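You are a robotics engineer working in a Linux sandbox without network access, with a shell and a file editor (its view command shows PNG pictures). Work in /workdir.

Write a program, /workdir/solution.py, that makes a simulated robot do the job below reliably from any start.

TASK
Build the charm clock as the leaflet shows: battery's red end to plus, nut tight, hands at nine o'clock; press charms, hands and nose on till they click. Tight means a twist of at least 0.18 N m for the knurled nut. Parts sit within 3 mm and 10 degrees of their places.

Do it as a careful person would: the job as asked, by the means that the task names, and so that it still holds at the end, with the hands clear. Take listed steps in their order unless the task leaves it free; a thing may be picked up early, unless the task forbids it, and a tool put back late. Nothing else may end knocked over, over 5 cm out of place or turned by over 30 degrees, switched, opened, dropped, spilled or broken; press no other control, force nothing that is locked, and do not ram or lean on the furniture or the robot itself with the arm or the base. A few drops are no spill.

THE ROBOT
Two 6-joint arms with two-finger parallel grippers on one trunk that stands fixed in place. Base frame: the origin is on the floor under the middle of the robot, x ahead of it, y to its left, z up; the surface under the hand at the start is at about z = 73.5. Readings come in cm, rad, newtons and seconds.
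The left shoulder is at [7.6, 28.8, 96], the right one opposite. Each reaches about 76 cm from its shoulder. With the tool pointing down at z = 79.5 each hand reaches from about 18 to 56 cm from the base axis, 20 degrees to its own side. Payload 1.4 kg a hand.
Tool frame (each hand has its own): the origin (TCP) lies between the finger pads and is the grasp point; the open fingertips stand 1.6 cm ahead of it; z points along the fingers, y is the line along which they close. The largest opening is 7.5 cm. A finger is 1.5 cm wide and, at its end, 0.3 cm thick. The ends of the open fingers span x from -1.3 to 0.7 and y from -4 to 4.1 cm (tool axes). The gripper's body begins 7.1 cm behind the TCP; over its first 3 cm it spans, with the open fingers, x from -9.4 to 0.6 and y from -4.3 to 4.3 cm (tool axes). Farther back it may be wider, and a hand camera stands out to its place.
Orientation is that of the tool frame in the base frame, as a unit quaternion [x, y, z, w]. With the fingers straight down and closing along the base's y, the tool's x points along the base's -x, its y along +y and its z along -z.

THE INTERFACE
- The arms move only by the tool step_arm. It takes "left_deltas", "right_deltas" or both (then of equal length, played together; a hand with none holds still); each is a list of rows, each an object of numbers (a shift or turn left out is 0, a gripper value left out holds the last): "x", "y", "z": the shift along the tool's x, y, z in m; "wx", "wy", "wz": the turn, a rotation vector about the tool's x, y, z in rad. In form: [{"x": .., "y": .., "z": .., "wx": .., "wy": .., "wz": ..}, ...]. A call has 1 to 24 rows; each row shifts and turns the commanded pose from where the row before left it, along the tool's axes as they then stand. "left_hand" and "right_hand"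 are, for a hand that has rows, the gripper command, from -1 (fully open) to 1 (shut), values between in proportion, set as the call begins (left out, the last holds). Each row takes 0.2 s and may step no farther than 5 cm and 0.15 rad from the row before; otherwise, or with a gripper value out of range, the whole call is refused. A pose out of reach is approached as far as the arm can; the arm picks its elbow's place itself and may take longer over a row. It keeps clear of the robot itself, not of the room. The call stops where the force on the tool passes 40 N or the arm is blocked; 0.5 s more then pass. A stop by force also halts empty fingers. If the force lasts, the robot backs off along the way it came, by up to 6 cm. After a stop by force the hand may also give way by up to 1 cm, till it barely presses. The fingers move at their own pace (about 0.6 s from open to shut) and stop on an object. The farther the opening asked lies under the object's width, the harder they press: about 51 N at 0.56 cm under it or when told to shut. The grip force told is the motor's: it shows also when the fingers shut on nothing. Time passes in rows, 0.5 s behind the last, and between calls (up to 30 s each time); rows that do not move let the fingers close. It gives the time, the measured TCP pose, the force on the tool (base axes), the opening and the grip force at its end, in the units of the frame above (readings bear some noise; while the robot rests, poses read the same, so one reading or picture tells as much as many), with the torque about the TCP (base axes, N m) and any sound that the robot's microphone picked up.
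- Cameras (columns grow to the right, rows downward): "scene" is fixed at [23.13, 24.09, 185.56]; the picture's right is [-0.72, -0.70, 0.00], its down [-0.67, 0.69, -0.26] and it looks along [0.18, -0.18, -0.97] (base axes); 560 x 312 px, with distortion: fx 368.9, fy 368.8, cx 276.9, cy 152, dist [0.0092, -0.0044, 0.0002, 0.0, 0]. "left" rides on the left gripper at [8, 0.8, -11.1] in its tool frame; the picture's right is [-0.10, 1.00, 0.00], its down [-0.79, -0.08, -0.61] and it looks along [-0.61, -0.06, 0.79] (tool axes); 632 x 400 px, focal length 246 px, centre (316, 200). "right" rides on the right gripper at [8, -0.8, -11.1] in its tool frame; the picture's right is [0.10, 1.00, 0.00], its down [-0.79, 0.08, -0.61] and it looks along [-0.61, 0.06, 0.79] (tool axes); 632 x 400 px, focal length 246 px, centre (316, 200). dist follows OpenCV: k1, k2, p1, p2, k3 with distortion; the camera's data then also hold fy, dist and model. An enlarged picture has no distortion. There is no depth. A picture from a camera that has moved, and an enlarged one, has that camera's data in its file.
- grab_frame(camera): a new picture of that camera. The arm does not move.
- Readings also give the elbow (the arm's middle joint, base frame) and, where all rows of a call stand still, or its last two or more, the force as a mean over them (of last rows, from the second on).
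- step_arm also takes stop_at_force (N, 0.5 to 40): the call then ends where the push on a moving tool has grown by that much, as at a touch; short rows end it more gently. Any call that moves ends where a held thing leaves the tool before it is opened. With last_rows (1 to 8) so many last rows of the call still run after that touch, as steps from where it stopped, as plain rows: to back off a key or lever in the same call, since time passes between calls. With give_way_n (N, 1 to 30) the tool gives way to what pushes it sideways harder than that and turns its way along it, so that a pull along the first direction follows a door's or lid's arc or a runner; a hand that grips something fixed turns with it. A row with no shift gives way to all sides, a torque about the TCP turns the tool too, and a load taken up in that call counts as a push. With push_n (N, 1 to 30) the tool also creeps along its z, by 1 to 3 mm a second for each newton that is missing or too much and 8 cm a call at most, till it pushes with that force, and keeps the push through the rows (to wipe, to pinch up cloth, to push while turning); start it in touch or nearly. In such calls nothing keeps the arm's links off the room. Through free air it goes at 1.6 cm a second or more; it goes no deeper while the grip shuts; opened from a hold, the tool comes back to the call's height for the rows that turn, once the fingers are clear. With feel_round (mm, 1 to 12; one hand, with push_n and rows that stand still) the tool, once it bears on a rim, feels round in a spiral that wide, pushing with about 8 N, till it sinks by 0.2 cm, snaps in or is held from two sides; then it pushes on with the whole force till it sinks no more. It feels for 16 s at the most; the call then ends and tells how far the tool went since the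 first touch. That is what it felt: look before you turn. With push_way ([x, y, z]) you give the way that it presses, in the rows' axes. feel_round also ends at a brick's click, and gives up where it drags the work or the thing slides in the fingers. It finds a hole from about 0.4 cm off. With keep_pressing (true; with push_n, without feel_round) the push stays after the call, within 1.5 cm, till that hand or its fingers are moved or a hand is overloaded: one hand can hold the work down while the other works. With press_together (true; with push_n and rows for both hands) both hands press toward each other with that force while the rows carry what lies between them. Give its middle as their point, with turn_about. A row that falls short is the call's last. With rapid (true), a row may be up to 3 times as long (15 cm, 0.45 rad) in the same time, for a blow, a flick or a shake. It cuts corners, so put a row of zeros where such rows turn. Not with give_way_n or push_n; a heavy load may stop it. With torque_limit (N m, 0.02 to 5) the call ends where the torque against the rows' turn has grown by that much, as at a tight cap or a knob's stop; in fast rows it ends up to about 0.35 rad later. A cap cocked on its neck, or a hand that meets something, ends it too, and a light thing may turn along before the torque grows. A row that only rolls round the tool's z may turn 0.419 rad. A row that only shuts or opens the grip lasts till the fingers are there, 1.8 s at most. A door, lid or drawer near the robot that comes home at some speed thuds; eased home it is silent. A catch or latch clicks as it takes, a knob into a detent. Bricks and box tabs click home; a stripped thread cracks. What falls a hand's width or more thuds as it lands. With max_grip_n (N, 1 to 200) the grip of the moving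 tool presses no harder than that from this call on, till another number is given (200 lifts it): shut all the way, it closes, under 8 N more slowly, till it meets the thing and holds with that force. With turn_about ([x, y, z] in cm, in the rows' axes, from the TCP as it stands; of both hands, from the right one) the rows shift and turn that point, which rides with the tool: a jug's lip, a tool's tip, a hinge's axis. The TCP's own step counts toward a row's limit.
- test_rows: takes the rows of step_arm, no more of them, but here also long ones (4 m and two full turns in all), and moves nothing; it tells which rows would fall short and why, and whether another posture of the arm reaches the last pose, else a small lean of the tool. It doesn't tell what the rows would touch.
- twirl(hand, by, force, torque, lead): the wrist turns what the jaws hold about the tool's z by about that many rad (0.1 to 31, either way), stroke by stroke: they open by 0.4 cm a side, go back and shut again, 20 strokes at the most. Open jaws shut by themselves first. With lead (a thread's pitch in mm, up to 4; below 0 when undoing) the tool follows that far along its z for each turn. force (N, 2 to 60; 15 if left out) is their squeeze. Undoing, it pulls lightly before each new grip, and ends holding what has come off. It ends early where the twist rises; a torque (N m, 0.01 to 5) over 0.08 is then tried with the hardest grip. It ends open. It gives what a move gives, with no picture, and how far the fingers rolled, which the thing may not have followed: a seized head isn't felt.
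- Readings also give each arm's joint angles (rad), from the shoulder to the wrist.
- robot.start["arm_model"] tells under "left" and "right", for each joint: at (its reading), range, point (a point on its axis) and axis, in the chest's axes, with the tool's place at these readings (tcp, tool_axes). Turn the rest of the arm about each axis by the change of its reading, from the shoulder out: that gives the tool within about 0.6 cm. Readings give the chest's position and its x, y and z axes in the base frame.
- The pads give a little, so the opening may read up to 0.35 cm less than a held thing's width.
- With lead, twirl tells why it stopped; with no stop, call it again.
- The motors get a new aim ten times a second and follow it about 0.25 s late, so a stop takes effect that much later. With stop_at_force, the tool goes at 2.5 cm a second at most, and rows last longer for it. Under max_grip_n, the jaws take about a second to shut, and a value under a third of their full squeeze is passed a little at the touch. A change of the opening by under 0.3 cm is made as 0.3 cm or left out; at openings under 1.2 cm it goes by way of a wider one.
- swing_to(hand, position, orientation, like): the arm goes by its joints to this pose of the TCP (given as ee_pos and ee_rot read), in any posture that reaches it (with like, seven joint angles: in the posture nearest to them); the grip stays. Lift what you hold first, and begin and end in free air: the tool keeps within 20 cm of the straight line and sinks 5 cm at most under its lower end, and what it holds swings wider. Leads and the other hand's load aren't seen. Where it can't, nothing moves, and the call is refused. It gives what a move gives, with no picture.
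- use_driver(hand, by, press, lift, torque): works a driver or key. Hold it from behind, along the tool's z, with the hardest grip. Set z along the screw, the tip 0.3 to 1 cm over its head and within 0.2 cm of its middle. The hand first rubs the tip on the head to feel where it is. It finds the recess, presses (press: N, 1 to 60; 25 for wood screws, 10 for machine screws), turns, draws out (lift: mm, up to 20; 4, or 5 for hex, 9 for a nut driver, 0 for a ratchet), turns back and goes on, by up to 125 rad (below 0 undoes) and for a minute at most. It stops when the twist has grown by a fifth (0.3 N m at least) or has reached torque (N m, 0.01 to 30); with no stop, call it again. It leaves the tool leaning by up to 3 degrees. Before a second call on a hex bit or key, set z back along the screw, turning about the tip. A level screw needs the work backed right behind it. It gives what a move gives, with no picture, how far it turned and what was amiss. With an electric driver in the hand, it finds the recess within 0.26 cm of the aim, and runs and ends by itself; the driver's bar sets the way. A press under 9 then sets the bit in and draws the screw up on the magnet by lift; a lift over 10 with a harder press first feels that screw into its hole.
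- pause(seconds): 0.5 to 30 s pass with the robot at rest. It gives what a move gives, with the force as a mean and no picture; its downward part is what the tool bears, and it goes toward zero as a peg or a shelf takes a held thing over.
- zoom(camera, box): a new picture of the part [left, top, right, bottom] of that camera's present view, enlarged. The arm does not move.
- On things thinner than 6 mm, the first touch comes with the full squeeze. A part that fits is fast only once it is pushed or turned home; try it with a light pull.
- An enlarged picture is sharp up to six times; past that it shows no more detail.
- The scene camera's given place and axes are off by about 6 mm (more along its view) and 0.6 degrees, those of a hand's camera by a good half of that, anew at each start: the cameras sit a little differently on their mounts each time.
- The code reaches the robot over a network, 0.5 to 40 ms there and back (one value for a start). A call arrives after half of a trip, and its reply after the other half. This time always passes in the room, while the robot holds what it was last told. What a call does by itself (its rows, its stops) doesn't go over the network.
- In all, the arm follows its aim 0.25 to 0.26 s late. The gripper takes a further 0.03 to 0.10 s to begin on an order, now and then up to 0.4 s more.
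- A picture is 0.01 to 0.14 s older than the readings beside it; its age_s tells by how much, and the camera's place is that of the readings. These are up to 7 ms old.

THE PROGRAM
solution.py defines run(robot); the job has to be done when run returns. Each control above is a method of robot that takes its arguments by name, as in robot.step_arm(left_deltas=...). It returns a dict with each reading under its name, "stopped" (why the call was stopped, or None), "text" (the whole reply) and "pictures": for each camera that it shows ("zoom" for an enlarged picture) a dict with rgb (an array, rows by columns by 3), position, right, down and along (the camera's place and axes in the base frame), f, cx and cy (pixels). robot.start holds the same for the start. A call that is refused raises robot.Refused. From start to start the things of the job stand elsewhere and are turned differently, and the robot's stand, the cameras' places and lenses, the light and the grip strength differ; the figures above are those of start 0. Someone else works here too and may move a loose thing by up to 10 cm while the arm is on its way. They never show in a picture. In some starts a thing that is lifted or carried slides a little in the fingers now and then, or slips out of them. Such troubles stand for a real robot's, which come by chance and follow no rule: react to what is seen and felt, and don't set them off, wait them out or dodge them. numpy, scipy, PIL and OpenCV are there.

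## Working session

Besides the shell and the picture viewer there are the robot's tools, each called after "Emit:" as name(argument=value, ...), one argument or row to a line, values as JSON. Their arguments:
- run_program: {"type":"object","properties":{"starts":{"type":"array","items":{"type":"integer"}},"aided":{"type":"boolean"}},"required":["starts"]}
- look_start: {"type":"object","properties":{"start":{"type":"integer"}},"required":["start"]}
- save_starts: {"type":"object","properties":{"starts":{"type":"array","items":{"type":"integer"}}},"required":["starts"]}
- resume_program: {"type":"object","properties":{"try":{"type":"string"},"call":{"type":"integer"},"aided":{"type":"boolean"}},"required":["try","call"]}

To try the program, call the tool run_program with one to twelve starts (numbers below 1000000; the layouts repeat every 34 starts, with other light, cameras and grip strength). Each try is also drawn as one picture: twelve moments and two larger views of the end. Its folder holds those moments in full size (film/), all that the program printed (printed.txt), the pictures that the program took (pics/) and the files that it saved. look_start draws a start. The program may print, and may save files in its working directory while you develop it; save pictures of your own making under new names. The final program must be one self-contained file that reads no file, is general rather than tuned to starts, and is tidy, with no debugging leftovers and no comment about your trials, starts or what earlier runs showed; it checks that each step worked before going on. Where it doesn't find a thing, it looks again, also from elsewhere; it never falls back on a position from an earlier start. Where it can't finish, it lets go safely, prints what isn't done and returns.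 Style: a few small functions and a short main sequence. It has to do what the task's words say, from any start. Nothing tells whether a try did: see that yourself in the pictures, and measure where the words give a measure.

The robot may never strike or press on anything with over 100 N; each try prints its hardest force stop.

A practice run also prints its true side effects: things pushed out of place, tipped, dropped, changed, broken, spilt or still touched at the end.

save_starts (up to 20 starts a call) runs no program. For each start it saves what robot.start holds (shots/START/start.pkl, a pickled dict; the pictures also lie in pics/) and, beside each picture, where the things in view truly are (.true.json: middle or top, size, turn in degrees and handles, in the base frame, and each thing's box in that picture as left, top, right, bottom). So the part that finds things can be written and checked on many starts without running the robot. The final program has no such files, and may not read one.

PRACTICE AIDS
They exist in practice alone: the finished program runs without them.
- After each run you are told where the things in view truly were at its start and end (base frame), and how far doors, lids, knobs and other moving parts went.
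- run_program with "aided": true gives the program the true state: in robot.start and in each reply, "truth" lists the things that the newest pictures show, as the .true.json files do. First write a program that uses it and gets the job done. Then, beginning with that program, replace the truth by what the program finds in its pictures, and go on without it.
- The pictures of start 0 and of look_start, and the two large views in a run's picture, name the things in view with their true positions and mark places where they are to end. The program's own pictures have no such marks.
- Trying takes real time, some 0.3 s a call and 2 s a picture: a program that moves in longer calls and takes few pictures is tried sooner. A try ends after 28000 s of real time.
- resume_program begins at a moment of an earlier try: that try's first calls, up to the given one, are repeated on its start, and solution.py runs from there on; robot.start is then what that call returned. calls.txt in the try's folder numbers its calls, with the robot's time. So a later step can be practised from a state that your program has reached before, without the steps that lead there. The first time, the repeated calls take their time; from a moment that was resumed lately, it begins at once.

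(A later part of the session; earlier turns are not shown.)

View /tmp/a.png

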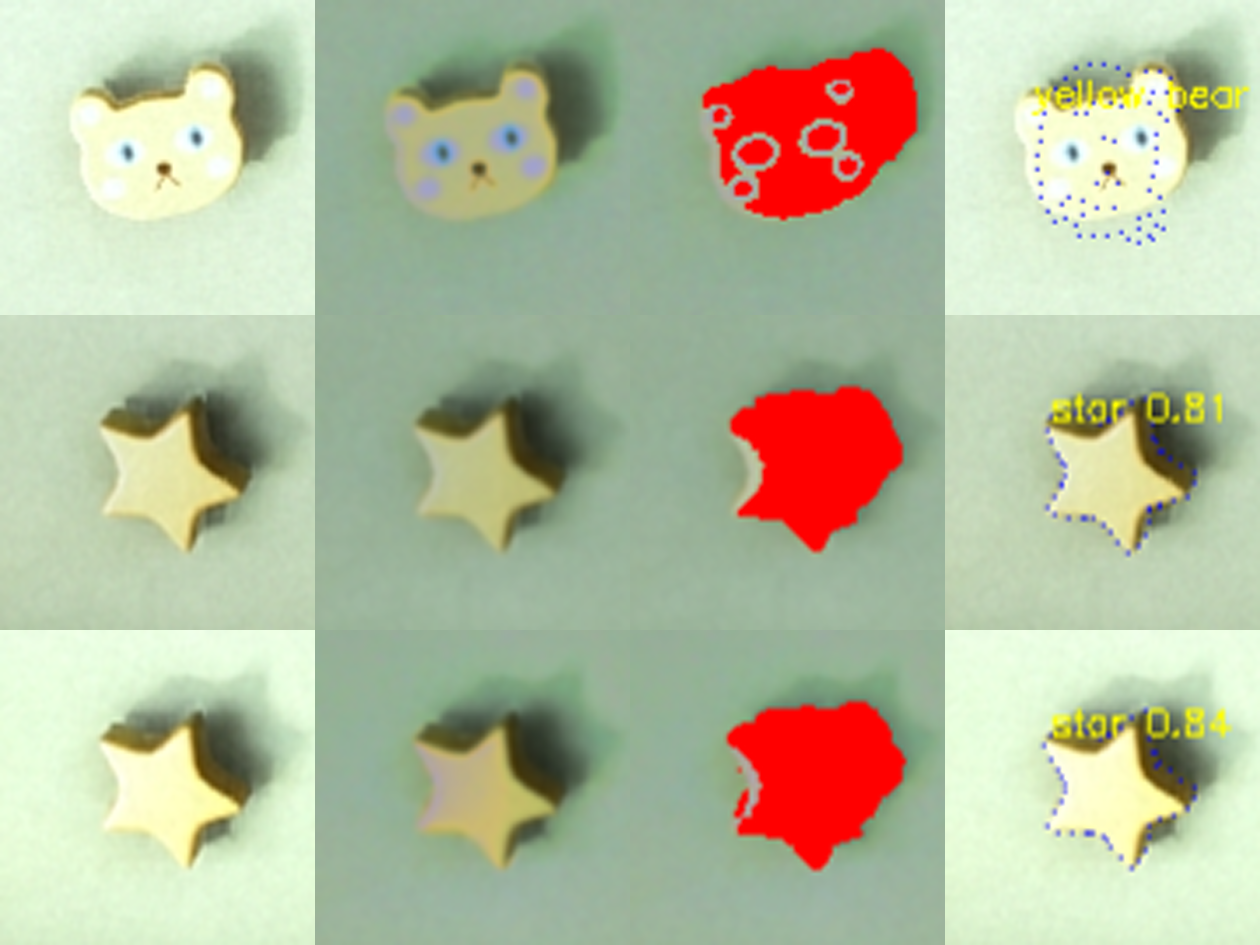

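```bash
cd /workdir; ls; ls dev | head -100; wc -l src/*; cat dev/x20.py
```

```text
__pycache__
dev
pics
runs
shots
solution.py
src
src_029
src_031
src_032
src_033pre
src_035
src_037
src_040
src_042
src_043
src_045
src_047
start0
basesets.pkl
bm0.py
bm1.py
bm2.py
bm3.py
bm4.py
bm5.py
bm6.py
bm7.py
bm8.py
bm9.py
cal.pkl
cmd2.py
cmdp.py
core0.py
dbg.py
dialsets.pkl
e1.py
e2.py
e3.py
e4.py
e5.py
ed.py
f1.py
final.sh
final_047.py
hem.py
k1.py
k2.py
kin0.py
kin1.py
lib.py
m0.py
mk.sh
mont.py
n1.py
n2.py
n3.py
n4.py
n5.py
n6.py
n7.py
n8.py
n9.py
ns.py
nz.py
o1.py
o2.py
o3.py
o4.py
o5.py
o6.py
o7.py
o8.py
obs.pkl
obs.py
p3.py
p4.py
parse.py
parts.pkl
pfit.py
pfit2.py
q1.py
q10.py
q2.py
q2b.py
q3.py
q4.py
q5.py
q6.py
q7.py
q8.py
q9.py
r1.py
r10.py
r11.py
r12.py
r13.py
r14.py
r15.py
r16.py
r17.py
r18.py
r19.py
r2.py
r20.py
r21.py
r22.py
r3.py
r4.py
r5.py
r6.py
r7.py
r8.py
r9.py
rect.py
s1.py
s2.py
s3.py
s4.py
   76 src/a_geometry.py
  289 src/b_models.py
  318 src/c_vision.py
  270 src/d_arm.py
  108 src/e_calibrate.py
  243 src/f_bench.py
  105 src/g_plan.py
  250 src/h_handle.py
  174 src/i_fit.py
   54 src/j_main.py
 1887 total


def resume(bench):
    pass


def draw_in(bench, thing, pinch):
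    arm = min(bench.arms, key=lambda arm: apart(arm.shoulder, thing.pose))
    heading = np.arctan2(*(thing.pose - arm.shoulder)[1::-1, 3])

    def fingertips():
        end = points_of(thing.model)[:, 1].max()
        return shift(*carry(bench.resting(thing), [0, end - 1.5, 0])) @ tool_on(Grip(heading, 0, 0, 0, 0.1, 0), 0.92)

    bench.use(arm)
    log_text('margin', arm.margin(fingertips()), fingertips()[:3, 3])
    arm.travel(above(fingertips()), opening=2)
    log_text('confirmed', bench.confirm(arm, thing))
    log_text('margin', arm.margin(fingertips()), fingertips()[:3, 3])
    arm.come_round(shift(z=0.2) @ fingertips())
    log_text('miss', arm.miss(fingertips())); tag('draw'); arm.look(around(thing, 1))
    arm.press(2)
    arm.grip(1.2); arm.grip(pinch); log_text('opening', arm.opening, arm.reply[arm.side + '_grip_force'])
    log_text('miss', arm.miss(fingertips()), arm.reply[arm.side + '_contact_force']); tag('draw'); arm.look(around(thing, 1))
    start = arm.pose
    arm.follow(arm.line(shift(-7 * np.cos(heading), -7 * np.sin(heading)) @ start), 2, stride=0.7, rest=2)
    log_text('drawn', (arm.pose - start)[:3, 3], arm.reply[arm.side + '_contact_force'], arm.opening, arm.reply[arm.side + '_grip_force'])
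    before = thing.middle
    thing.pose = shift(*(arm.pose - start)[:2, 3]) @ thing.pose
    tag('draw'); arm.look(around(thing, 3))
    arm.relax()
    arm.grip(2)
    arm.lift()
    bench.loose.remove(thing)
    bench.look_around(arm, thing.middle, thing.part)
    log_text('now', thing.middle, [t.middle for t in bench.known(thing.part)])
    return norm(bench.known(thing.part)[0].middle - before) > 3


def main(bench, extra):
    for pinch in (0.45, 0.35, 0.25):
        if draw_in(bench, bench.known('minute hand')[0], pinch): break
```

```bash
cd /workdir; cat src/c_vision.py
```

```text
# ---------------------------------------------------------------- vision

LYING, LEANING = (0.3, 0.3, 0.4, 0.01, 0.01, 0.15), (0.5, 0.5, 0.8, 0.15, 0.15, 0.15)


def tone(rgb):
    """Colour as logarithms, with brightness counting little, so that light and shade matter less."""
    rgb = np.asarray(rgb, np.float32)
    logs = np.log(np.maximum(rgb, 0.2 * rgb.max(-1, keepdims=True)) + 6)
    return logs - 0.7 * logs.mean(-1, keepdims=True)


def shaded(colour, beside):
    """The colour of a side face, which is darker and mirrors what lies beside it."""
    beside = np.asarray(beside, float)
    return np.asarray(colour) * 0.5 * (beside / beside.mean(-1, keepdims=True)) ** 0.8


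def glaring(colour, share=0.4):
    return (1 - share) * np.asarray(colour) + share * np.array(WHITE)


def bleached(colour):
    """A colour in glare so strong that the light ones are overexposed."""
    return glaring(colour, 0.7 * (np.max(colour, -1, keepdims=True) / 245) ** 2)


def fading(mat):
    """By what factor colour differences have faded where the light makes the mat this bright."""
    return np.interp(mat.mean(-1, keepdims=True), [180, 225], [1, 3])


class Picture:
    """A picture, with the layers that stand in front of whatever is looked for."""

    def __init__(self, rgb, focal, centre, camera, screens=()):
        self.rgb, self.focal, self.centre, self.camera = rgb, focal, np.asarray(centre, float), camera
        self.screens = list(screens)
        self.size = np.array(rgb.shape[1::-1])
        self.smooth = cv2.GaussianBlur(rgb.astype(np.float32), (0, 0), 0.7)
        self.tone = tone(self.smooth)

    def project(self, points):
        local = (np.asarray(points) - self.camera[:3, 3]) @ self.camera[:3, :3]
        return self.centre + self.focal * local[..., :2] / np.maximum(local[..., 2:], 0.3)

    def on_plane(self, pixels, z):
        rays = np.insert((pixels - self.centre) / self.focal, 2, 1, axis=-1) @ self.camera[:3, :3].T
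        return self.camera[:3, 3] + rays * (z - self.camera[2, 3]) / np.minimum(rays[..., 2:], -1e-3)

    def scale(self, point):
        """Pixels for a centimetre at this point."""
        return self.focal / max((point - self.camera[:3, 3]) @ self.camera[:3, 2], 0.3)

    @property
    def places(self):
        """The place on the table for each pixel."""
        return self.on_plane(np.dstack(np.meshgrid(*(np.arange(n) + 0.5 for n in self.size))), TABLE)

    @property
    def nearest(self):
        """The least x on the table that the beam does not hide."""
        x, _, z = self.camera[:3, 3]
        shares = np.minimum((np.array([BEAM_BOTTOM, BEAM_TOP]) - TABLE) / max(z - TABLE, 1), 0.99)
        return max(*(BEAM_FRONT + 0.2 - shares * x) / (1 - shares), 11)

    def paint(self, layers):
        """A map of the layer on top at each pixel, and the outlines of the traced pieces."""
        labels, outlines = np.full(self.size[::-1], -1, np.int16), []
        for index, layer in enumerate(layers):
            for piece in layer.pieces:
                pixels = self.project(piece)
                if (pixels.max(0) > 0).all() and (pixels.min(0) < self.size).all():
                    hull = cv2.convexHull(pixels.astype(np.float32), returnPoints=False)[:, 0]
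                    cv2.fillConvexPoly(labels, np.round((pixels[hull] - 0.5) * 16).astype(np.int32), index, shift=4)
                    if layer.traced:
                        outlines.append((index, piece[hull], pixels[hull]))
        return labels, outlines


def camera_pose(data):
    pose = shift(*data['position'])
    pose[:3, :3] = Rotation.from_matrix(np.c_[data['right'], data['down'], data['along']]).as_matrix()
    return pose


def outline_samples(picture, layers, own):
    """Points on the visible outlines of the layers in the range own, with normals and the colours on both sides."""
    labels, outlines = picture.paint(layers)
    rows = [np.zeros((0, 6))]
    for index, corners, pixels in outlines:
        if index in own:
            sides = np.roll(pixels, -1, 0) - pixels
            lengths = norm(sides, axis=1) + 1e-9
            ends = np.cumsum(lengths)
            marks = np.arange(2, ends[-1], 4)
            i = np.searchsorted(ends, marks)
            share = ((ends[i] - marks) / lengths[i])[:, None]
            rows.append(np.c_[corners[i] * share + np.roll(corners, -1, 0)[i] * (1 - share),
                              sides[i, ::-1] * [1, -1] / lengths[i, None], np.full(len(i), index)])
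    rows = np.vstack(rows)
    pixels = picture.project(rows[:, :3])
    inside = ((pixels > 4) & (pixels < picture.size - 4)).all(1) & (rows[:, 0] > picture.nearest)
    rows, pixels = rows[inside], pixels[inside]
    inner, outer = (labels[tuple((pixels + step * rows[:, 3:5]).astype(int).T[::-1])] for step in (-1.3, 1.6))
    colours = np.array([layer.colour for layer in layers] + [MAT], float)
    seen = (inner == rows[:, 5]) & (outer < inner) & (colours[inner] != colours[outer]).any(1)
    return rows[seen, :3], rows[seen, 3:5], colours[inner[seen]], colours[outer[seen]]


def find_edges(picture, pixels, normals, inner, outer, reach):
    """Along each normal: where the colour changes from inner to outer, and how well it does."""
    steps = np.arange(-reach - 2, reach + 2.01, 0.5)
    path = pixels[:, None] + steps[:, None] * normals[:, None] - 0.5
    across = normals[:, None, ::-1] * [-1.2, 1.2]

    def sample(image):
        return sum(cv2.remap(image, (path + k * across).astype(np.float32), None, cv2.INTER_LINEAR,
                             borderMode=cv2.BORDER_REPLICATE) for k in (-1, 0, 1)) / 3

    tones, colours, scores = sample(picture.tone), sample(picture.smooth), []
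    on_mat = (outer == MAT).all(1)[:, None, None]
    change = (tones[:, :-8] - tones[:, 8:]) * fading(np.minimum(colours[:, :-8], colours[:, 8:]) * on_mat)
    for colour in (inner, shaded(inner, outer), glaring(inner), bleached(inner)):
        wanted = (tone(colour) - tone(outer))[:, None]
        size = norm(wanted, axis=2) + 1e-6
        along = (change * wanted).sum(2) / size
        aside = np.sqrt(np.maximum((change ** 2).sum(2) - along ** 2, 0))
        scores.append((np.minimum(along, 1.2 * size + 0.2 * along) - 0.7 * aside) / size)
    score = np.max(scores, 0)
    row, best = np.arange(len(pixels)), np.argmax(score * (1 - 0.3 * (steps[4:-4] / reach) ** 2), 1)
    ramp = colours[row[:, None], best[:, None] + np.arange(9)]
    span = (ramp[:, 0] - ramp[:, 8])[:, None]
    share = np.clip(((ramp - ramp[:, 8:]) * span).sum(2) / ((span ** 2).sum(2) + 1e-6), -0.2, 1.2)
    offset = steps[best] + 0.5 * (share.sum(1) - 0.5)
    return pixels + offset[:, None] * normals, np.clip((score[row, best] - 0.15) / 0.3, 0, 1)


def refine(picture, model, prior, spread, reach=0.3, behind=(), before=None, start=None):
    """Fits a model's outlines to the picture. Returns its pose and the share of the outline that was found."""
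    behind, before = list(behind), picture.screens if before is None else list(before)
    own = range(len(behind), len(behind) + len(model))
    stiffness = 1 / np.square(spread)
    six = np.zeros(6) if start is None else untwist(inv(prior) @ start)
    widest = np.clip(reach * picture.scale(prior[:3, 3]), 4, 40)
    for pixel_reach in np.geomspace(widest, 3, int(2 + widest ** 0.5)).round():
        pose = prior @ twist(six)
        points, normals, inner, outer = outline_samples(picture, behind + moved(model, pose) + before, own)
        if len(points) < 12:
            return pose, 0.0
        edges, trust = find_edges(picture, picture.project(points), normals, inner, outer, pixel_reach)
        points = carry(inv(pose), points)

        def misfit(values):
            return ((picture.project(carry(prior @ twist(values), points)) - edges) * normals).sum(1)

        for tolerance in np.maximum(0.6, pixel_reach / 3 * 0.75 ** np.arange(4)):
            error = misfit(six)
            slope = np.stack([(misfit(six + 1e-4 * unit) - error) / 1e-4 for unit in np.eye(6)], 1)
            weight = trust / (1 + (error / tolerance) ** 2) ** 2 / (3 * tolerance) ** 2
            six = six - np.linalg.solve(slope.T @ (slope * weight[:, None]) + np.diag(stiffness),
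                                        slope.T @ (weight * error) + stiffness * six)
    return prior @ twist(six), float(np.mean(trust * (abs(misfit(six)) < 1.5)))


def beam_shade(picture, x, mat):
    """For each pixel: the share of the light that the beam leaves there, judged from the mat strip by strip."""
    near = mat & (x < BEAM_FRONT + 6)
    strips = np.round(x[near] * 5).astype(int)
    filled = np.flatnonzero(np.bincount(strips) > 40)
    if len(filled) < 2:
        return 1.0
    levels = np.array(ndimage.median(picture.smooth[near, 1], strips, filled))
    return np.interp(x * 5, filled, np.clip(levels / levels[-5:].max(), 0.2, 1))[..., None]


def revived(colours, mat):
    """Colours as they would be if the mat round them had its usual one. Those that have faded get their hue back."""
    logs = np.log((colours + 1) / mat)
    hue = logs - logs.mean(2, keepdims=True)
    gain = np.clip(0.45 / (norm(hue, axis=2, keepdims=True) + 1e-3), 1, fading(np.minimum(mat, 1.1 * colours)))
    return (colours / mat * MAT * np.exp((gain - 1) * hue)).astype(np.float32)


def against_mat(picture):
    """The picture with the mat's light and shade evened out, a mask of the bare mat, and one of the open view."""
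    places = picture.places
    screened = (picture.paint(picture.screens)[0] >= 0).astype(np.uint8)
    view = (cv2.dilate(screened, np.ones((5, 5), np.uint8)) == 0) & (places[..., 0] > picture.nearest)
    hue = picture.tone - picture.tone.mean(2, keepdims=True)
    mat_hue = tone(MAT) - tone(MAT).mean()
    mat = view & (norm(hue - mat_hue, axis=2) < 0.2) & (hue[..., 1] - hue[..., 0] > 0) & (hue[..., 1] > 0.03)
    mat &= (abs(places[..., 0] - 48) < 34) & (abs(places[..., 1]) < 65)
    if mat.sum() < 500:
        return picture.smooth, mat, view
    lit = picture.smooth / beam_shade(picture, places[..., 0], mat)
    local = np.median(lit[mat], axis=0) * np.ones_like(lit)
    scale = picture.scale(np.median(places[mat], axis=0))
    for blur in (8, 3, 1.5):
        if blur < 8:
            mat = view & (norm(tone(lit / local * MAT) - tone(MAT), axis=2) < 0.15)
        small = cv2.resize(np.dstack([lit, np.ones(mat.shape)]) * mat[..., None], None, fx=0.125, fy=0.125,
                           interpolation=cv2.INTER_AREA)
        sums = cv2.resize(cv2.GaussianBlur(small, (0, 0), blur * scale / 8), tuple(map(int, picture.size)))
        local = (sums[..., :3] + 0.02 * local) / (sums[..., 3:] + 0.02)
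    even = revived(lit, local)
    return even, view & (norm(tone(even) - tone(MAT), axis=2) < 0.17), view


def erased(picture, even, layers):
    """The evened picture with bare mat wherever it shows what these layers lead one to expect."""
    labels, tones, result = picture.paint(layers)[0], tone(even), even.copy()
    for index in np.unique(labels[labels >= 0]):
        near = cv2.dilate((labels == index).astype(np.uint8), np.ones((7, 7), np.uint8)) > 0
        near[near] = unlike(tones[near], layers[index].colour) < 0.3
        result[near] = MAT
    return result


def colour_votes(patch, valid, model):
    """For each pixel: how much more it is like each layer than like the mat, and how far it is unlike the mat."""
    tones, gains = tone(patch), []
    from_mat = norm(tones - tone(MAT), axis=2)
    for layer in model:
        off = unlike(tones, layer.colour)
        gains.append(((from_mat - off) / (from_mat + off + 0.05) * valid).astype(np.float32))
    return gains, (np.clip(from_mat / 0.2 - 0.6, 0, 1) * valid).astype(np.float32)


def best_shift(labels, gains, clutter):
    """Where a drawing agrees best with these votes, and how well."""
    body = (labels >= 0).astype(np.float32)
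    fringe = cv2.dilate(body, np.ones((7, 7), np.uint8)) - cv2.dilate(body, np.ones((3, 3), np.uint8))
    total = sum(cv2.matchTemplate(gain, (labels == index).astype(np.float32), cv2.TM_CCORR) for index, gain in enumerate(gains))
    _, score, _, at = cv2.minMaxLoc((total - 0.5 * cv2.matchTemplate(clutter, fringe, cv2.TM_CCORR)) / (body.sum() + 1))
    return np.array(at), score


def match(picture, even, view, name, place, slack, yaws=None):
    """Slides and turns a coloured drawing of the part over the picture. Returns the likeliest poses, with scores."""
    model, symmetry = KINDS[name].model, KINDS[name].symmetry
    points = points_of(model)
    middle = (points.min(0) + points.max(0)) / 2
    radius = norm(points - middle, axis=1).max()
    place = np.r_[place[:2], place[2] + middle[2]]
    pixels = picture.project(place + prism(oval(radius), -middle[2], middle[2]))
    zoom = min(1.0, (34 + 3 * radius) / np.ptp(pixels, axis=0).max())
    pad = int(slack * picture.scale(place) * zoom) + 1
    corner, size = pixels.min(0) - 4 / zoom, np.ceil(np.ptp(pixels, axis=0) * zoom).astype(int) + 9
    warp = np.c_[np.eye(2) * zoom, pad - (corner - 0.5) * zoom - 0.5]
    patch, valid = (cv2.warpAffine(cv2.GaussianBlur(image, (0, 0), 0.3 / zoom), warp, tuple(map(int, size + 2 * pad)))
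                    for image in (even, view.astype(np.float32)))
    gains, clutter = colour_votes(patch, valid > 0.9, model)
    canvas = Picture(np.zeros((*size[::-1], 3)), picture.focal * zoom, (picture.centre - corner) * zoom, picture.camera)
    found = []
    for yaw in np.radians(np.arange(0, 360 / symmetry, 15 if symmetry > 5 else 10)) if yaws is None else yaws:
        pose = flat(*place, yaw) @ shift(*-middle)
        at, score = best_shift(canvas.paint(moved(model, pose))[0], gains, clutter)
        moved_to = picture.on_plane(picture.project(place) + (at - pad) / zoom, place[2])
        found.append(Thing(name, shift(*(moved_to - place)) @ pose, likeness=score))
    scores = np.array([thing.score for thing in found])
    peaks = (scores >= ndimage.maximum_filter1d(scores, 5, mode='wrap')) & (scores > scores.max() - 0.1)
    return [found[index] for index in np.argsort(-scores) if peaks[index]][:4]


def unlike(tones, colour):
    """How far tones are from a colour in light, in shade, overexposed or in glare."""
    looks = [colour, shaded(colour, MAT), np.multiply(colour, 0.6), np.minimum(glaring(colour, 0.25), [190, 205, 195]),
             np.minimum(bleached(colour), [235, 255, 235]), *(glaring(colour, share) for share in (0.12, 0.25, 0.4, 0.65, 1))]
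    return (norm(tones[..., None, :] - tone(looks), axis=-1) + np.array([0, 3, 3, 6, 6, 2, 4, 5, 9, 12]) / 100).min(-1)


def blobs(picture, even, mat, view):
    """Patches that stand out from the mat, clear of its near edge: the place, the area in cm2 and the tones of each."""
    solid = view & ~mat & (picture.places[..., 0] > BEAM_FRONT + 0.7)
    solid = cv2.morphologyEx(solid.astype(np.uint8), cv2.MORPH_OPEN, np.ones((2, 2), np.uint8))
    count, labels, stats, centres = cv2.connectedComponentsWithStats(solid)
    for index in range(1, count):
        place = picture.on_plane(centres[index] + 0.5, TABLE + 0.5) - [0, 0, 0.5]
        if stats[index, 4] > 25 and place[0] < 82 and abs(place[1]) < 68:
            yield place, stats[index, 4] / picture.scale(place) ** 2, tone(even[labels == index])


def identify(picture, even, view, name, place, slack, spread, reach, yaws=None, behind=()):
    """The best fit of a kind of thing near a place."""
    best = Thing(name, shift(*place))
    for guess in match(picture, even, view, name, place, slack, yaws):
        nearby = yaw_of(guess.pose) + np.radians([-5, 0, 5])
        guess = match(picture, even, view, name, np.r_[guess.middle[:2], place[2]], 0.3 * slack + 0.2, nearby)[0]
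        if guess.likeness > 0.05:
            fit = Thing(name, *refine(picture, guess.model, guess.pose, spread, reach, behind), guess.likeness)
            best = max(best, fit, key=lambda thing: thing.score)
    return best


def in_view(picture, view, thing):
    """Whether a thing lies inside the picture and is not much hidden."""
    pixels = picture.project(points_of(thing.layers))
    return ndimage.map_coordinates(view.astype(float), pixels.T[::-1], order=0).mean() > 0.75


def spot(picture, names):
    """The small parts that lie on the mat in this picture. Less is asked of bears, as glare can wash out their markings."""
    even, mat, view = against_mat(picture)
    found = []
    for place, area, tones in blobs(picture, even, mat, view):
        if 1.0 < area < 30:
            slack = 0.8 if area < 12 and place[0] > BEAM_FRONT + 3.5 else 2.5
            fits = [identify(picture, even, view, name, place, slack, LYING, 0.2)
                    for name in names if np.mean(unlike(tones, KINDS[name].model[0].colour) < 0.3) > 0.25]
            for thing in sorted(fits, key=lambda fit: -fit.score):
                share, score = (0.42, 0.55) if thing.name.endswith('bear') else (0.5, 0.8)
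                sure = thing.share > share and thing.score > score and in_view(picture, view, thing)
                if sure and not any(map(thing.overlaps, found)):
                    found.append(thing)
    return found
```

```bash
cd /workdir; cat src/a_geometry.py src/b_models.py
```

```text
"""Builds the charm clock in the leaflet's order: battery, dial, nut, bears, hearts, stars, hands, nose.

Parts are found by matching solid models to the pictures. Each arm calibrates itself on the clock's base,
and every fit is steered by the hand camera. Lengths are in cm, poses are 4 x 4 matrices in the base frame.
"""
from collections import namedtuple
from dataclasses import dataclass

import cv2
import numpy as np
from numpy.linalg import inv, norm
from scipy import ndimage
from scipy.optimize import least_squares
from scipy.spatial.transform import Rotation

TABLE = 73.5
# The beam that carries the arms overhangs the table.
BEAM_FRONT, BEAM_BOTTOM, BEAM_TOP, POST_RADIUS = 16.1, 79.0, 86.8, 6.3


class Trouble(Exception):
    """A step did not work out."""


# ---------------------------------------------------------------- geometry

def turn(axis, angle):
    """Pose(s) that turn about the x, y or z axis (0, 1, 2)."""
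    angle = np.asarray(angle, float)
    pose = np.tile(np.eye(4), angle.shape + (1, 1))
    i, j = (axis + 1) % 3, (axis + 2) % 3
    pose[..., i, i] = pose[..., j, j] = np.cos(angle)
    pose[..., j, i], pose[..., i, j] = np.sin(angle), -np.sin(angle)
    return pose


def shift(x=0.0, y=0.0, z=0.0):
    pose = np.eye(4)
    pose[:3, 3] = x, y, z
    return pose


def flat(x, y, z, yaw):
    return shift(x, y, z) @ turn(2, yaw)


def twist(six):
    """The pose for a shift and a rotation vector."""
    pose = shift(*six[:3])
    pose[:3, :3] = Rotation.from_rotvec(six[3:]).as_matrix()
    return pose


def untwist(pose):
    return np.concatenate([pose[..., :3, 3], Rotation.from_matrix(pose[..., :3, :3]).as_rotvec()], -1)


def carry(pose, points):
    """Points moved by one pose, or by each of many."""
    if pose.ndim == 2:
        return np.asarray(points) @ pose[:3, :3].T + pose[:3, 3]
    return np.asarray(points) @ pose[..., :3, :3].swapaxes(-1, -2) + pose[..., None, :3, 3]


def yaw_of(pose):
    return np.arctan2(pose[1, 0] - pose[0, 1], pose[0, 0] + pose[1, 1])


def lean_of(pose):
    return np.arccos(np.clip(pose[2, 2], -1, 1))


def apart(a, b):
    return norm(a[:2, 3] - b[:2, 3])


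# ---------------------------------------------------------------- solid models
# A model is a list of layers, painted in order. A layer is a union of convex point clouds of one colour.

Layer = namedtuple('Layer', 'colour pieces traced', defaults=[True])

MAT, WOOD, TAN, BLACK = (150, 175, 150), (206, 174, 119), (248, 220, 155), (59, 58, 54)
GOLD, WHITE, ROSE, IRIS = (192, 157, 66), (258, 260, 234), (278, 196, 198), (100, 160, 212)
RED, GREEN, BLUE, YELLOW, PINK = (215, 45, 65), (80, 152, 85), (56, 128, 207), (245, 215, 70), (240, 165, 192)
BASE_TOP, DIAL_SEAT, DIAL_FACE, MUZZLE_TOP, RIM_HEIGHT = 1.14, 3.06, 0.6, 1.69, 0.28
SHAFT = ((0.394, 5.56), (0.304, 6.35), (0.217, 7.35), (0.141, 8.22))
BATTERY_Y, RING = -5.58, 8.3
# Sections through a finger: tool z, least and greatest x, thickness.
FINGER = np.array([[1.6, -0.39, 0.49, 0.24], [1.48, -0.75, 0.615, 0.275],
                   [-1.15, -2.67, 0.615, 0.75], [-5.2, -5.45, 0.615, 2.44]])


def oval(a, b=None, x=0.0, y=0.0, power=1.0, count=32):
    angle = np.arange(count) * 2 * np.pi / count
    unit = np.c_[np.cos(angle), np.sin(angle)]
    return np.sign(unit) * abs(unit) ** power * [a, b or a] + [x, y]


def prism(outline, *heights):
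    return np.vstack([np.c_[outline, np.full(len(outline), z)] for z in heights])


def block(x0, x1, y0, y1, *heights):
    return prism([[x0, y0], [x1, y0], [x1, y1], [x0, y1]], *heights)


def lathe(*profile, x=0.0, y=0.0, count=32):
    return np.vstack([prism(oval(r, r, x, y, count=count), z) for r, z in profile])


def bevelled(outline, low, high, bevel):
    outline = np.asarray(outline, float)
    along = np.roll(outline, -1, 0) - np.roll(outline, 1, 0)
    outward = along[:, ::-1] * [1, -1] / norm(along, axis=1, keepdims=True) * bevel
    return np.vstack([prism(outline - (1 - np.cos(a)) * outward, low + bevel * (1 - np.sin(a)), high - bevel * (1 - np.sin(a)))
                      for a in np.radians([0, 25, 50, 90])])


def mirrored(half):
    return np.vstack([half, np.multiply(half[::-1], [-1, 1])])


def pair(piece):
    return [piece, piece * [-1, 1, 1]]


def moved(model, pose):
    return [layer._replace(pieces=[carry(pose, piece) for piece in layer.pieces]) for layer in model]


def points_of(model):
    return np.vstack([piece for layer in model for piece in layer.pieces])


def shaft_model(low):
    lows = [low] + [top for _, top in SHAFT]
    colours = ((163, 140, 66), (150, 148, 128), (163, 140, 66), (137, 135, 110))
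    return [Layer(colour, [lathe((r, max(z, low)), (r, top))])
            for colour, z, (r, top) in zip(colours, lows, SHAFT) if top > low]


def base_model():
    top, y = BASE_TOP, BATTERY_Y
    corners = np.vstack([oval(0.3, 0.3, i, j, count=12) for i in (-2.49, 2.49) for j in (-2.49, 2.49)])
    black = [bevelled(cv2.convexHull(corners.astype(np.float32))[:, 0], top, DIAL_SEAT, 0.29)]
    black += pair(lathe((0.78, top), (0.78, DIAL_SEAT), x=3.6, y=3.0))
    black += pair(lathe((0.48, top), (0.48, 3.78), (0.29, 3.97), x=3.6, y=3.0))
    black += pair(block(2.63, 2.91, y - 1.06, y + 1.06, top, 2.0))
    for side in (-1, 1):
        black += pair(block(1.32, 2.91, y + side * 0.78, y + side * 1.06, top, 2.0))
    posts = [lathe((0.6, top), (0.6, DIAL_SEAT), x=i, y=j) for i in (-5.9, 5.9) for j in (-5.9, 5.9)]
    minus, plus = pair(block(-4.21, -3.36, y - 0.09, y + 0.09, top))
    return [Layer(WOOD, [lathe((9.37, 0), (9.37, top), count=96)]),
            Layer((191, 80, 62), [plus, block(3.69, 3.88, y - 0.42, y + 0.42, top)]), Layer(BLACK, [minus]),
            Layer(WOOD, posts, False), Layer(BLACK, black)] + shaft_model(DIAL_SEAT)


def dial_model():
    face, disc = DIAL_FACE, oval(10.56, count=120)
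    brow = pair(prism([[0, 0], [10.2, 2.8], [9.9, 5.6], [5.7, 9.7], [4.0, 9.8]], 0, face))
    ears = pair(prism(oval(2.6, 2.6, 8.05, 8.05), 0, face))
    return [Layer(TAN, [prism(np.vstack([disc[55:], disc[:6]]), 0, face), prism(disc[23:38], 0, face)]),
            Layer(TAN, brow + ears + [prism(np.vstack([disc[23:38] * 0.99, [[-8, 0], [8, 0]]]), face)], False),
            Layer(ROSE, pair(prism(oval(1.3, 1.3, 8.49, 8.49), face)) + pair(prism(oval(1.11, 0.81, 4.4, -1.6), face))),
            Layer(WHITE, pair(prism(oval(1.41, 1.11, 3.6, 3.0), face))),
            Layer(IRIS, pair(prism(oval(0.85, 0.85, 3.6, 3.0), face))),
            Layer(BLACK, pair(prism(oval(0.56, 0.56, 3.6, 3.0), face)), False),
            Layer(WHITE, [lathe((2.28, face), (2.28, MUZZLE_TOP), count=64)]),
            Layer(BLACK, [lathe((0.43, MUZZLE_TOP))])]


def bear_model(colour):
    head = mirrored([[0.02, -1.22], [0.42, -1.21], [0.84, -1.12], [1.2, -0.94], [1.46, -0.69], [1.57, -0.39],
                     [1.615, -0.08], [1.56, 0.21], [1.46, 0.52], [1.23, 0.79], [0.87, 0.98], [0.42, 1.04], [0.02, 1.07]])
    top = 1.11
    body = [bevelled(head, 0, top, 0.125)] + pair(bevelled(oval(0.46, 0.52, 1.153, 0.868, count=24), 0, top, 0.125))
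    spots = pair(prism(oval(0.217, 0.217, 1.197, 1.012), top)) + pair(prism(oval(0.28, 0.237, 1.062, -0.46), top))
    return [Layer(colour, body), Layer((245, 215, 220), spots),
            Layer(WHITE, pair(prism(oval(0.386, 0.266, 0.686, 0.175), top))),
            Layer(IRIS, pair(prism(oval(0.17, 0.25, 0.686, 0.175), top)), False)]


def heart_model():
    half = [[-0.03, -1.27], [0.09, -1.26], [0.31, -1.12], [0.64, -0.78], [0.96, -0.47], [1.19, -0.2], [1.32, 0.04],
            [1.4, 0.325], [1.38, 0.64], [1.21, 0.91], [0.95, 1.1], [0.625, 1.105], [0.355, 0.98], [0.145, 0.83],
            [0.045, 0.6], [-0.4, -0.1], [-0.3, -0.9]]
    return [Layer(PINK, pair(bevelled(half, 0, 1.11, 0.125)))]


def star_model():
    flanks = [[0.45, 0], [0.405, 0.8], [0.126, 1.38], [0.044, 1.472], [0.01, 1.502]], [[0.5, 0], [0.589, 0.6], [0.317, 0.95]]
    rays = [bevelled(mirrored(flank), 0, 1.085, 0.1) for flank in flanks]
    return [Layer(GOLD, [carry(turn(2, k * 2 * np.pi / 5), ray) for k in range(5) for ray in rays])]


def hand_model(colour, length, half_width, hole):
    blade = mirrored([[half_width, 0.3], [half_width, length - 0.77], [0.001, length]])
    return [Layer(colour, [prism(blade, 0.035, 0.18), lathe((0.742, 0), (0.742, 0.8))]),
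            Layer(tuple(np.multiply(colour, 0.4)), [lathe((hole, 0.8))], False)]


def nose_model():
    angle = np.radians(np.arange(0, 91, 15))
    return [Layer((75, 48, 42), [lathe((0.89, 0), *zip(0.42 + 0.47 * np.cos(angle), 0.94 + 0.4 * np.sin(angle)))])]


def battery_model():
    cell = [Layer(GREEN, [lathe((0.69, -2.45), (0.69, 1.33))]), Layer((175, 60, 52), [lathe((0.69, 1.33), (0.69, 2.45))])]
    return moved(cell, shift(z=0.7) @ turn(1, np.pi / 2))


def finger_model(opening):
    """The fingers and the gripper's body in the tool frame."""
    def slab(*levels):
        return np.vstack([block(x0, x1, opening / 2, opening / 2 + thick, z) for z, x0, x1, thick in levels])
    tip, root = slab(*FINGER[:3]), slab(*FINGER[2:])
    return [Layer(BLACK, [tip, tip * [1, -1, 1], root, root * [1, -1, 1]]),
            Layer(BLACK, [block(-9.4, 1.0, -6.5, 6.5, -6.6, -11)], False)]


# A grip: the heading across the jaws and its middle in the part's frame, the width there, the fingertips' height,
# and a cost (from 3 up it only serves to fetch the part).
Grip = namedtuple('Grip', 'heading x y width tip cost')
# A kind of part. Charms have a least height for the fingertips, which must stay above the rims on the dial.
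# A fallen part is a kind of its own, with its stance and the kind that it becomes when it is tipped forward.
Kind = namedtuple('Kind', 'model symmetry grips least_tip stance tips_to', defaults=[-1.0, np.eye(4), None])


def both_ways(*grips):
    return [grip._replace(heading=np.radians(grip.heading + half)) for grip in grips for half in (0, 180)]


def any_way(width, tip, cost, y=0.0):
    return both_ways(*[Grip(heading, 0, y, width, tip, cost) for heading in range(0, 180, 15)])


BEAR_GRIPS = both_ways(Grip(90, 0, 0.1, 3.17, 0.6, 0), Grip(0, 0, -0.1, 2.33, 0.6, 0.5)) + any_way(3.3, 0.3, 4)
HEART_GRIPS = both_ways(Grip(135, 0.28, 0.04, 2.4, 0.6, 0), Grip(45, -0.28, 0.04, 2.4, 0.6, 0),
                        Grip(90, 0, 0.4, 2.8, 0.6, 0.7)) + any_way(2.7, 0.3, 4, 0.1)
STAR_GRIPS = both_ways(*[Grip(90 + a, -0.46 * np.sin(np.radians(a)), 0.46 * np.cos(np.radians(a)), 2.85, 0.6, 0)
                         for a in range(0, 360, 72)])
HAND_GRIPS = both_ways(*[Grip(90 + a, 0, 0, 1.48, 0.25, abs(a) / 30) for a in (-20, -10, 0, 10, 20)]) + any_way(1.48, 0.28, 3)
BATTERY_GRIPS = both_ways(Grip(0, 0, 0, 1.38, 0.3, 0), Grip(90, 0, 0, 4.9, 0.3, 3),
                          *[Grip(a, 0, 0, 2.0, 0.3, 3 + abs(a) / 20) for a in (-45, -30, -15, 15, 30, 45)])
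KINDS = {
    'base': Kind(base_model(), 1, []),
    'dial': Kind(dial_model(), 1, any_way(4.56, 0.9, 0)),
    'battery': Kind(battery_model(), 1, BATTERY_GRIPS),
    'nut': Kind([Layer(GOLD, [lathe((1.255, 0), (1.255, 0.9), count=48)]), Layer((70, 55, 25), [lathe((0.425, 0.9))])],
                24, any_way(2.5, 0.3, 0)),
    'green bear': Kind(bear_model(GREEN), 1, BEAR_GRIPS, 0.43),
    'blue bear': Kind(bear_model(BLUE), 1, BEAR_GRIPS, 0.43),
    'yellow bear': Kind(bear_model(YELLOW), 1, BEAR_GRIPS, 0.43),
    'red bear': Kind(bear_model(RED), 1, BEAR_GRIPS, 0.43),
    'heart': Kind(heart_model(), 1, HEART_GRIPS, 0.43),
    'star': Kind(star_model(), 5, STAR_GRIPS, 0.43),
    'hour hand': Kind(hand_model((54, 53, 50), 4.19, 0.395, 0.31), 1, HAND_GRIPS),
    'minute hand': Kind(hand_model((66, 118, 195), 6.15, 0.274, 0.23), 1, HAND_GRIPS),
    'nose': Kind(nose_model(), 24, any_way(1.74, 0.35, 0)),
}
SMALL_PARTS = list(KINDS)[2:]


def fallen_kind(part, rotation, heading, symmetry, tips_to):
    """The kind for a part that lies turned by this rotation, and is to be tipped toward that heading."""
    body = KINDS[part].model[:1]
    stance = rotation @ shift(z=-points_of(body)[:, 2].max() / 2)
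    points = carry(stance, points_of(body))
    low, high = points.min(0), points.max(0)
    (x, y, _), (width, depth, _) = (low + high) / 2, high - low
    grips = [Grip(np.radians(heading), x, min(high[1] - 0.9, 0), width, 0.4, 0)]
    grips += both_ways(Grip(90, x, 0, width, 0.4, 3), Grip(0, x, y, depth, 0.4, 3))
    stance = shift(z=-low[2]) @ stance
    return Kind(moved(body, stance), symmetry, grips, stance=stance, tips_to=tips_to)


def fallen_kinds(part, *sides):
    """The ways in which a dropped part may lie: on its edge with one of these sides (degrees round it) down, or face down."""
    kinds = {f'{part}, on side {side}': fallen_kind(part, turn(0, np.pi / 2) @ turn(2, np.radians(-90 - side)), 90,
                                                   2 if side % 180 == 90 and part != 'nose' else 1, part) for side in sides}
    if part != 'nut':
        kinds[f'{part}, face down'] = fallen_kind(part, turn(1, np.pi), sides[0], KINDS[part].symmetry, next(iter(kinds)))
    return kinds


for fallen in [('nut', 90), ('nose', 90), ('star', 270), ('heart', 90, 225, 315),
               *[(name, 90, 270, 0, 180) for name in SMALL_PARTS if 'bear' in name]]:
    KINDS.update(fallen_kinds(*fallen))


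def part_of(name):
    return name.split(',')[0]


@dataclass(eq=False)
class Thing:
    """A thing, with the share of its outline and the likeness of its colours where it was seen."""
    name: str
    pose: np.ndarray
    share: float = 0.0
    likeness: float = 0.0

    @property
    def part(self):
        return part_of(self.name)

    @property
    def fallen(self):
        return self.name != self.part

    @property
    def score(self):
        return self.share + self.likeness - 0.1 * self.fallen

    @property
    def model(self):
        return KINDS[self.name].model

    @property
    def layers(self):
        return moved(self.model, self.pose)

    @property
    def middle(self):
        points = points_of(self.model)
        return carry(self.pose, (points.min(0) + points.max(0)) / 2)

    @property
    def radius(self):
        return norm(points_of(self.model)[:, :2], axis=1).max()

    def overlaps(self, other):
        return norm((self.middle - other.middle)[:2]) < 2.2

    def turns(self):
        """The poses in which it looks the same as now."""
        symmetry = KINDS[self.name].symmetry
        return self.pose @ turn(2, np.arange(symmetry) * 2 * np.pi / symmetry)


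# ---------------------------------------------------------------- the leaflet

# A step: the part, its place on the base, how far above that it may first touch and where it rests unpressed,
# whether it has to click, and from how far aside it still finds its way in.
Step = namedtuple('Step', 'name place entry rest clicks slack', defaults=[0.8])


def charm(name, hour):
    angle = hour * np.pi / 6
    return Step(name, shift(RING * np.sin(angle), RING * np.cos(angle), DIAL_SEAT + DIAL_FACE), RIM_HEIGHT, 0, True, 0.19)


def on_shaft(name, height, rest, clicks, yaw=0.0):
    return Step(name, flat(0, 0, height, yaw), SHAFT[-1][1] - height, rest, clicks)


STEPS = [Step('battery', shift(0, BATTERY_Y, BASE_TOP), 0.9, 0.45, True),
         on_shaft('dial', DIAL_SEAT, 0, False), on_shaft('nut', DIAL_SEAT + MUZZLE_TOP, 0.45, False),
         charm('green bear', 9), charm('blue bear', 6), charm('yellow bear', 3), charm('red bear', 12),
         *[charm('heart', hour) for hour in (11, 1, 5, 7)], *[charm('star', hour) for hour in (10, 2, 4, 8)],
         on_shaft('hour hand', 5.9, 0, True, np.pi / 2), on_shaft('minute hand', 6.8, 0, True),
         on_shaft('nose', 7.7, 0, True)]
FINISHED = [layer for step in STEPS for layer in Thing(step.name, step.place).layers]
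```

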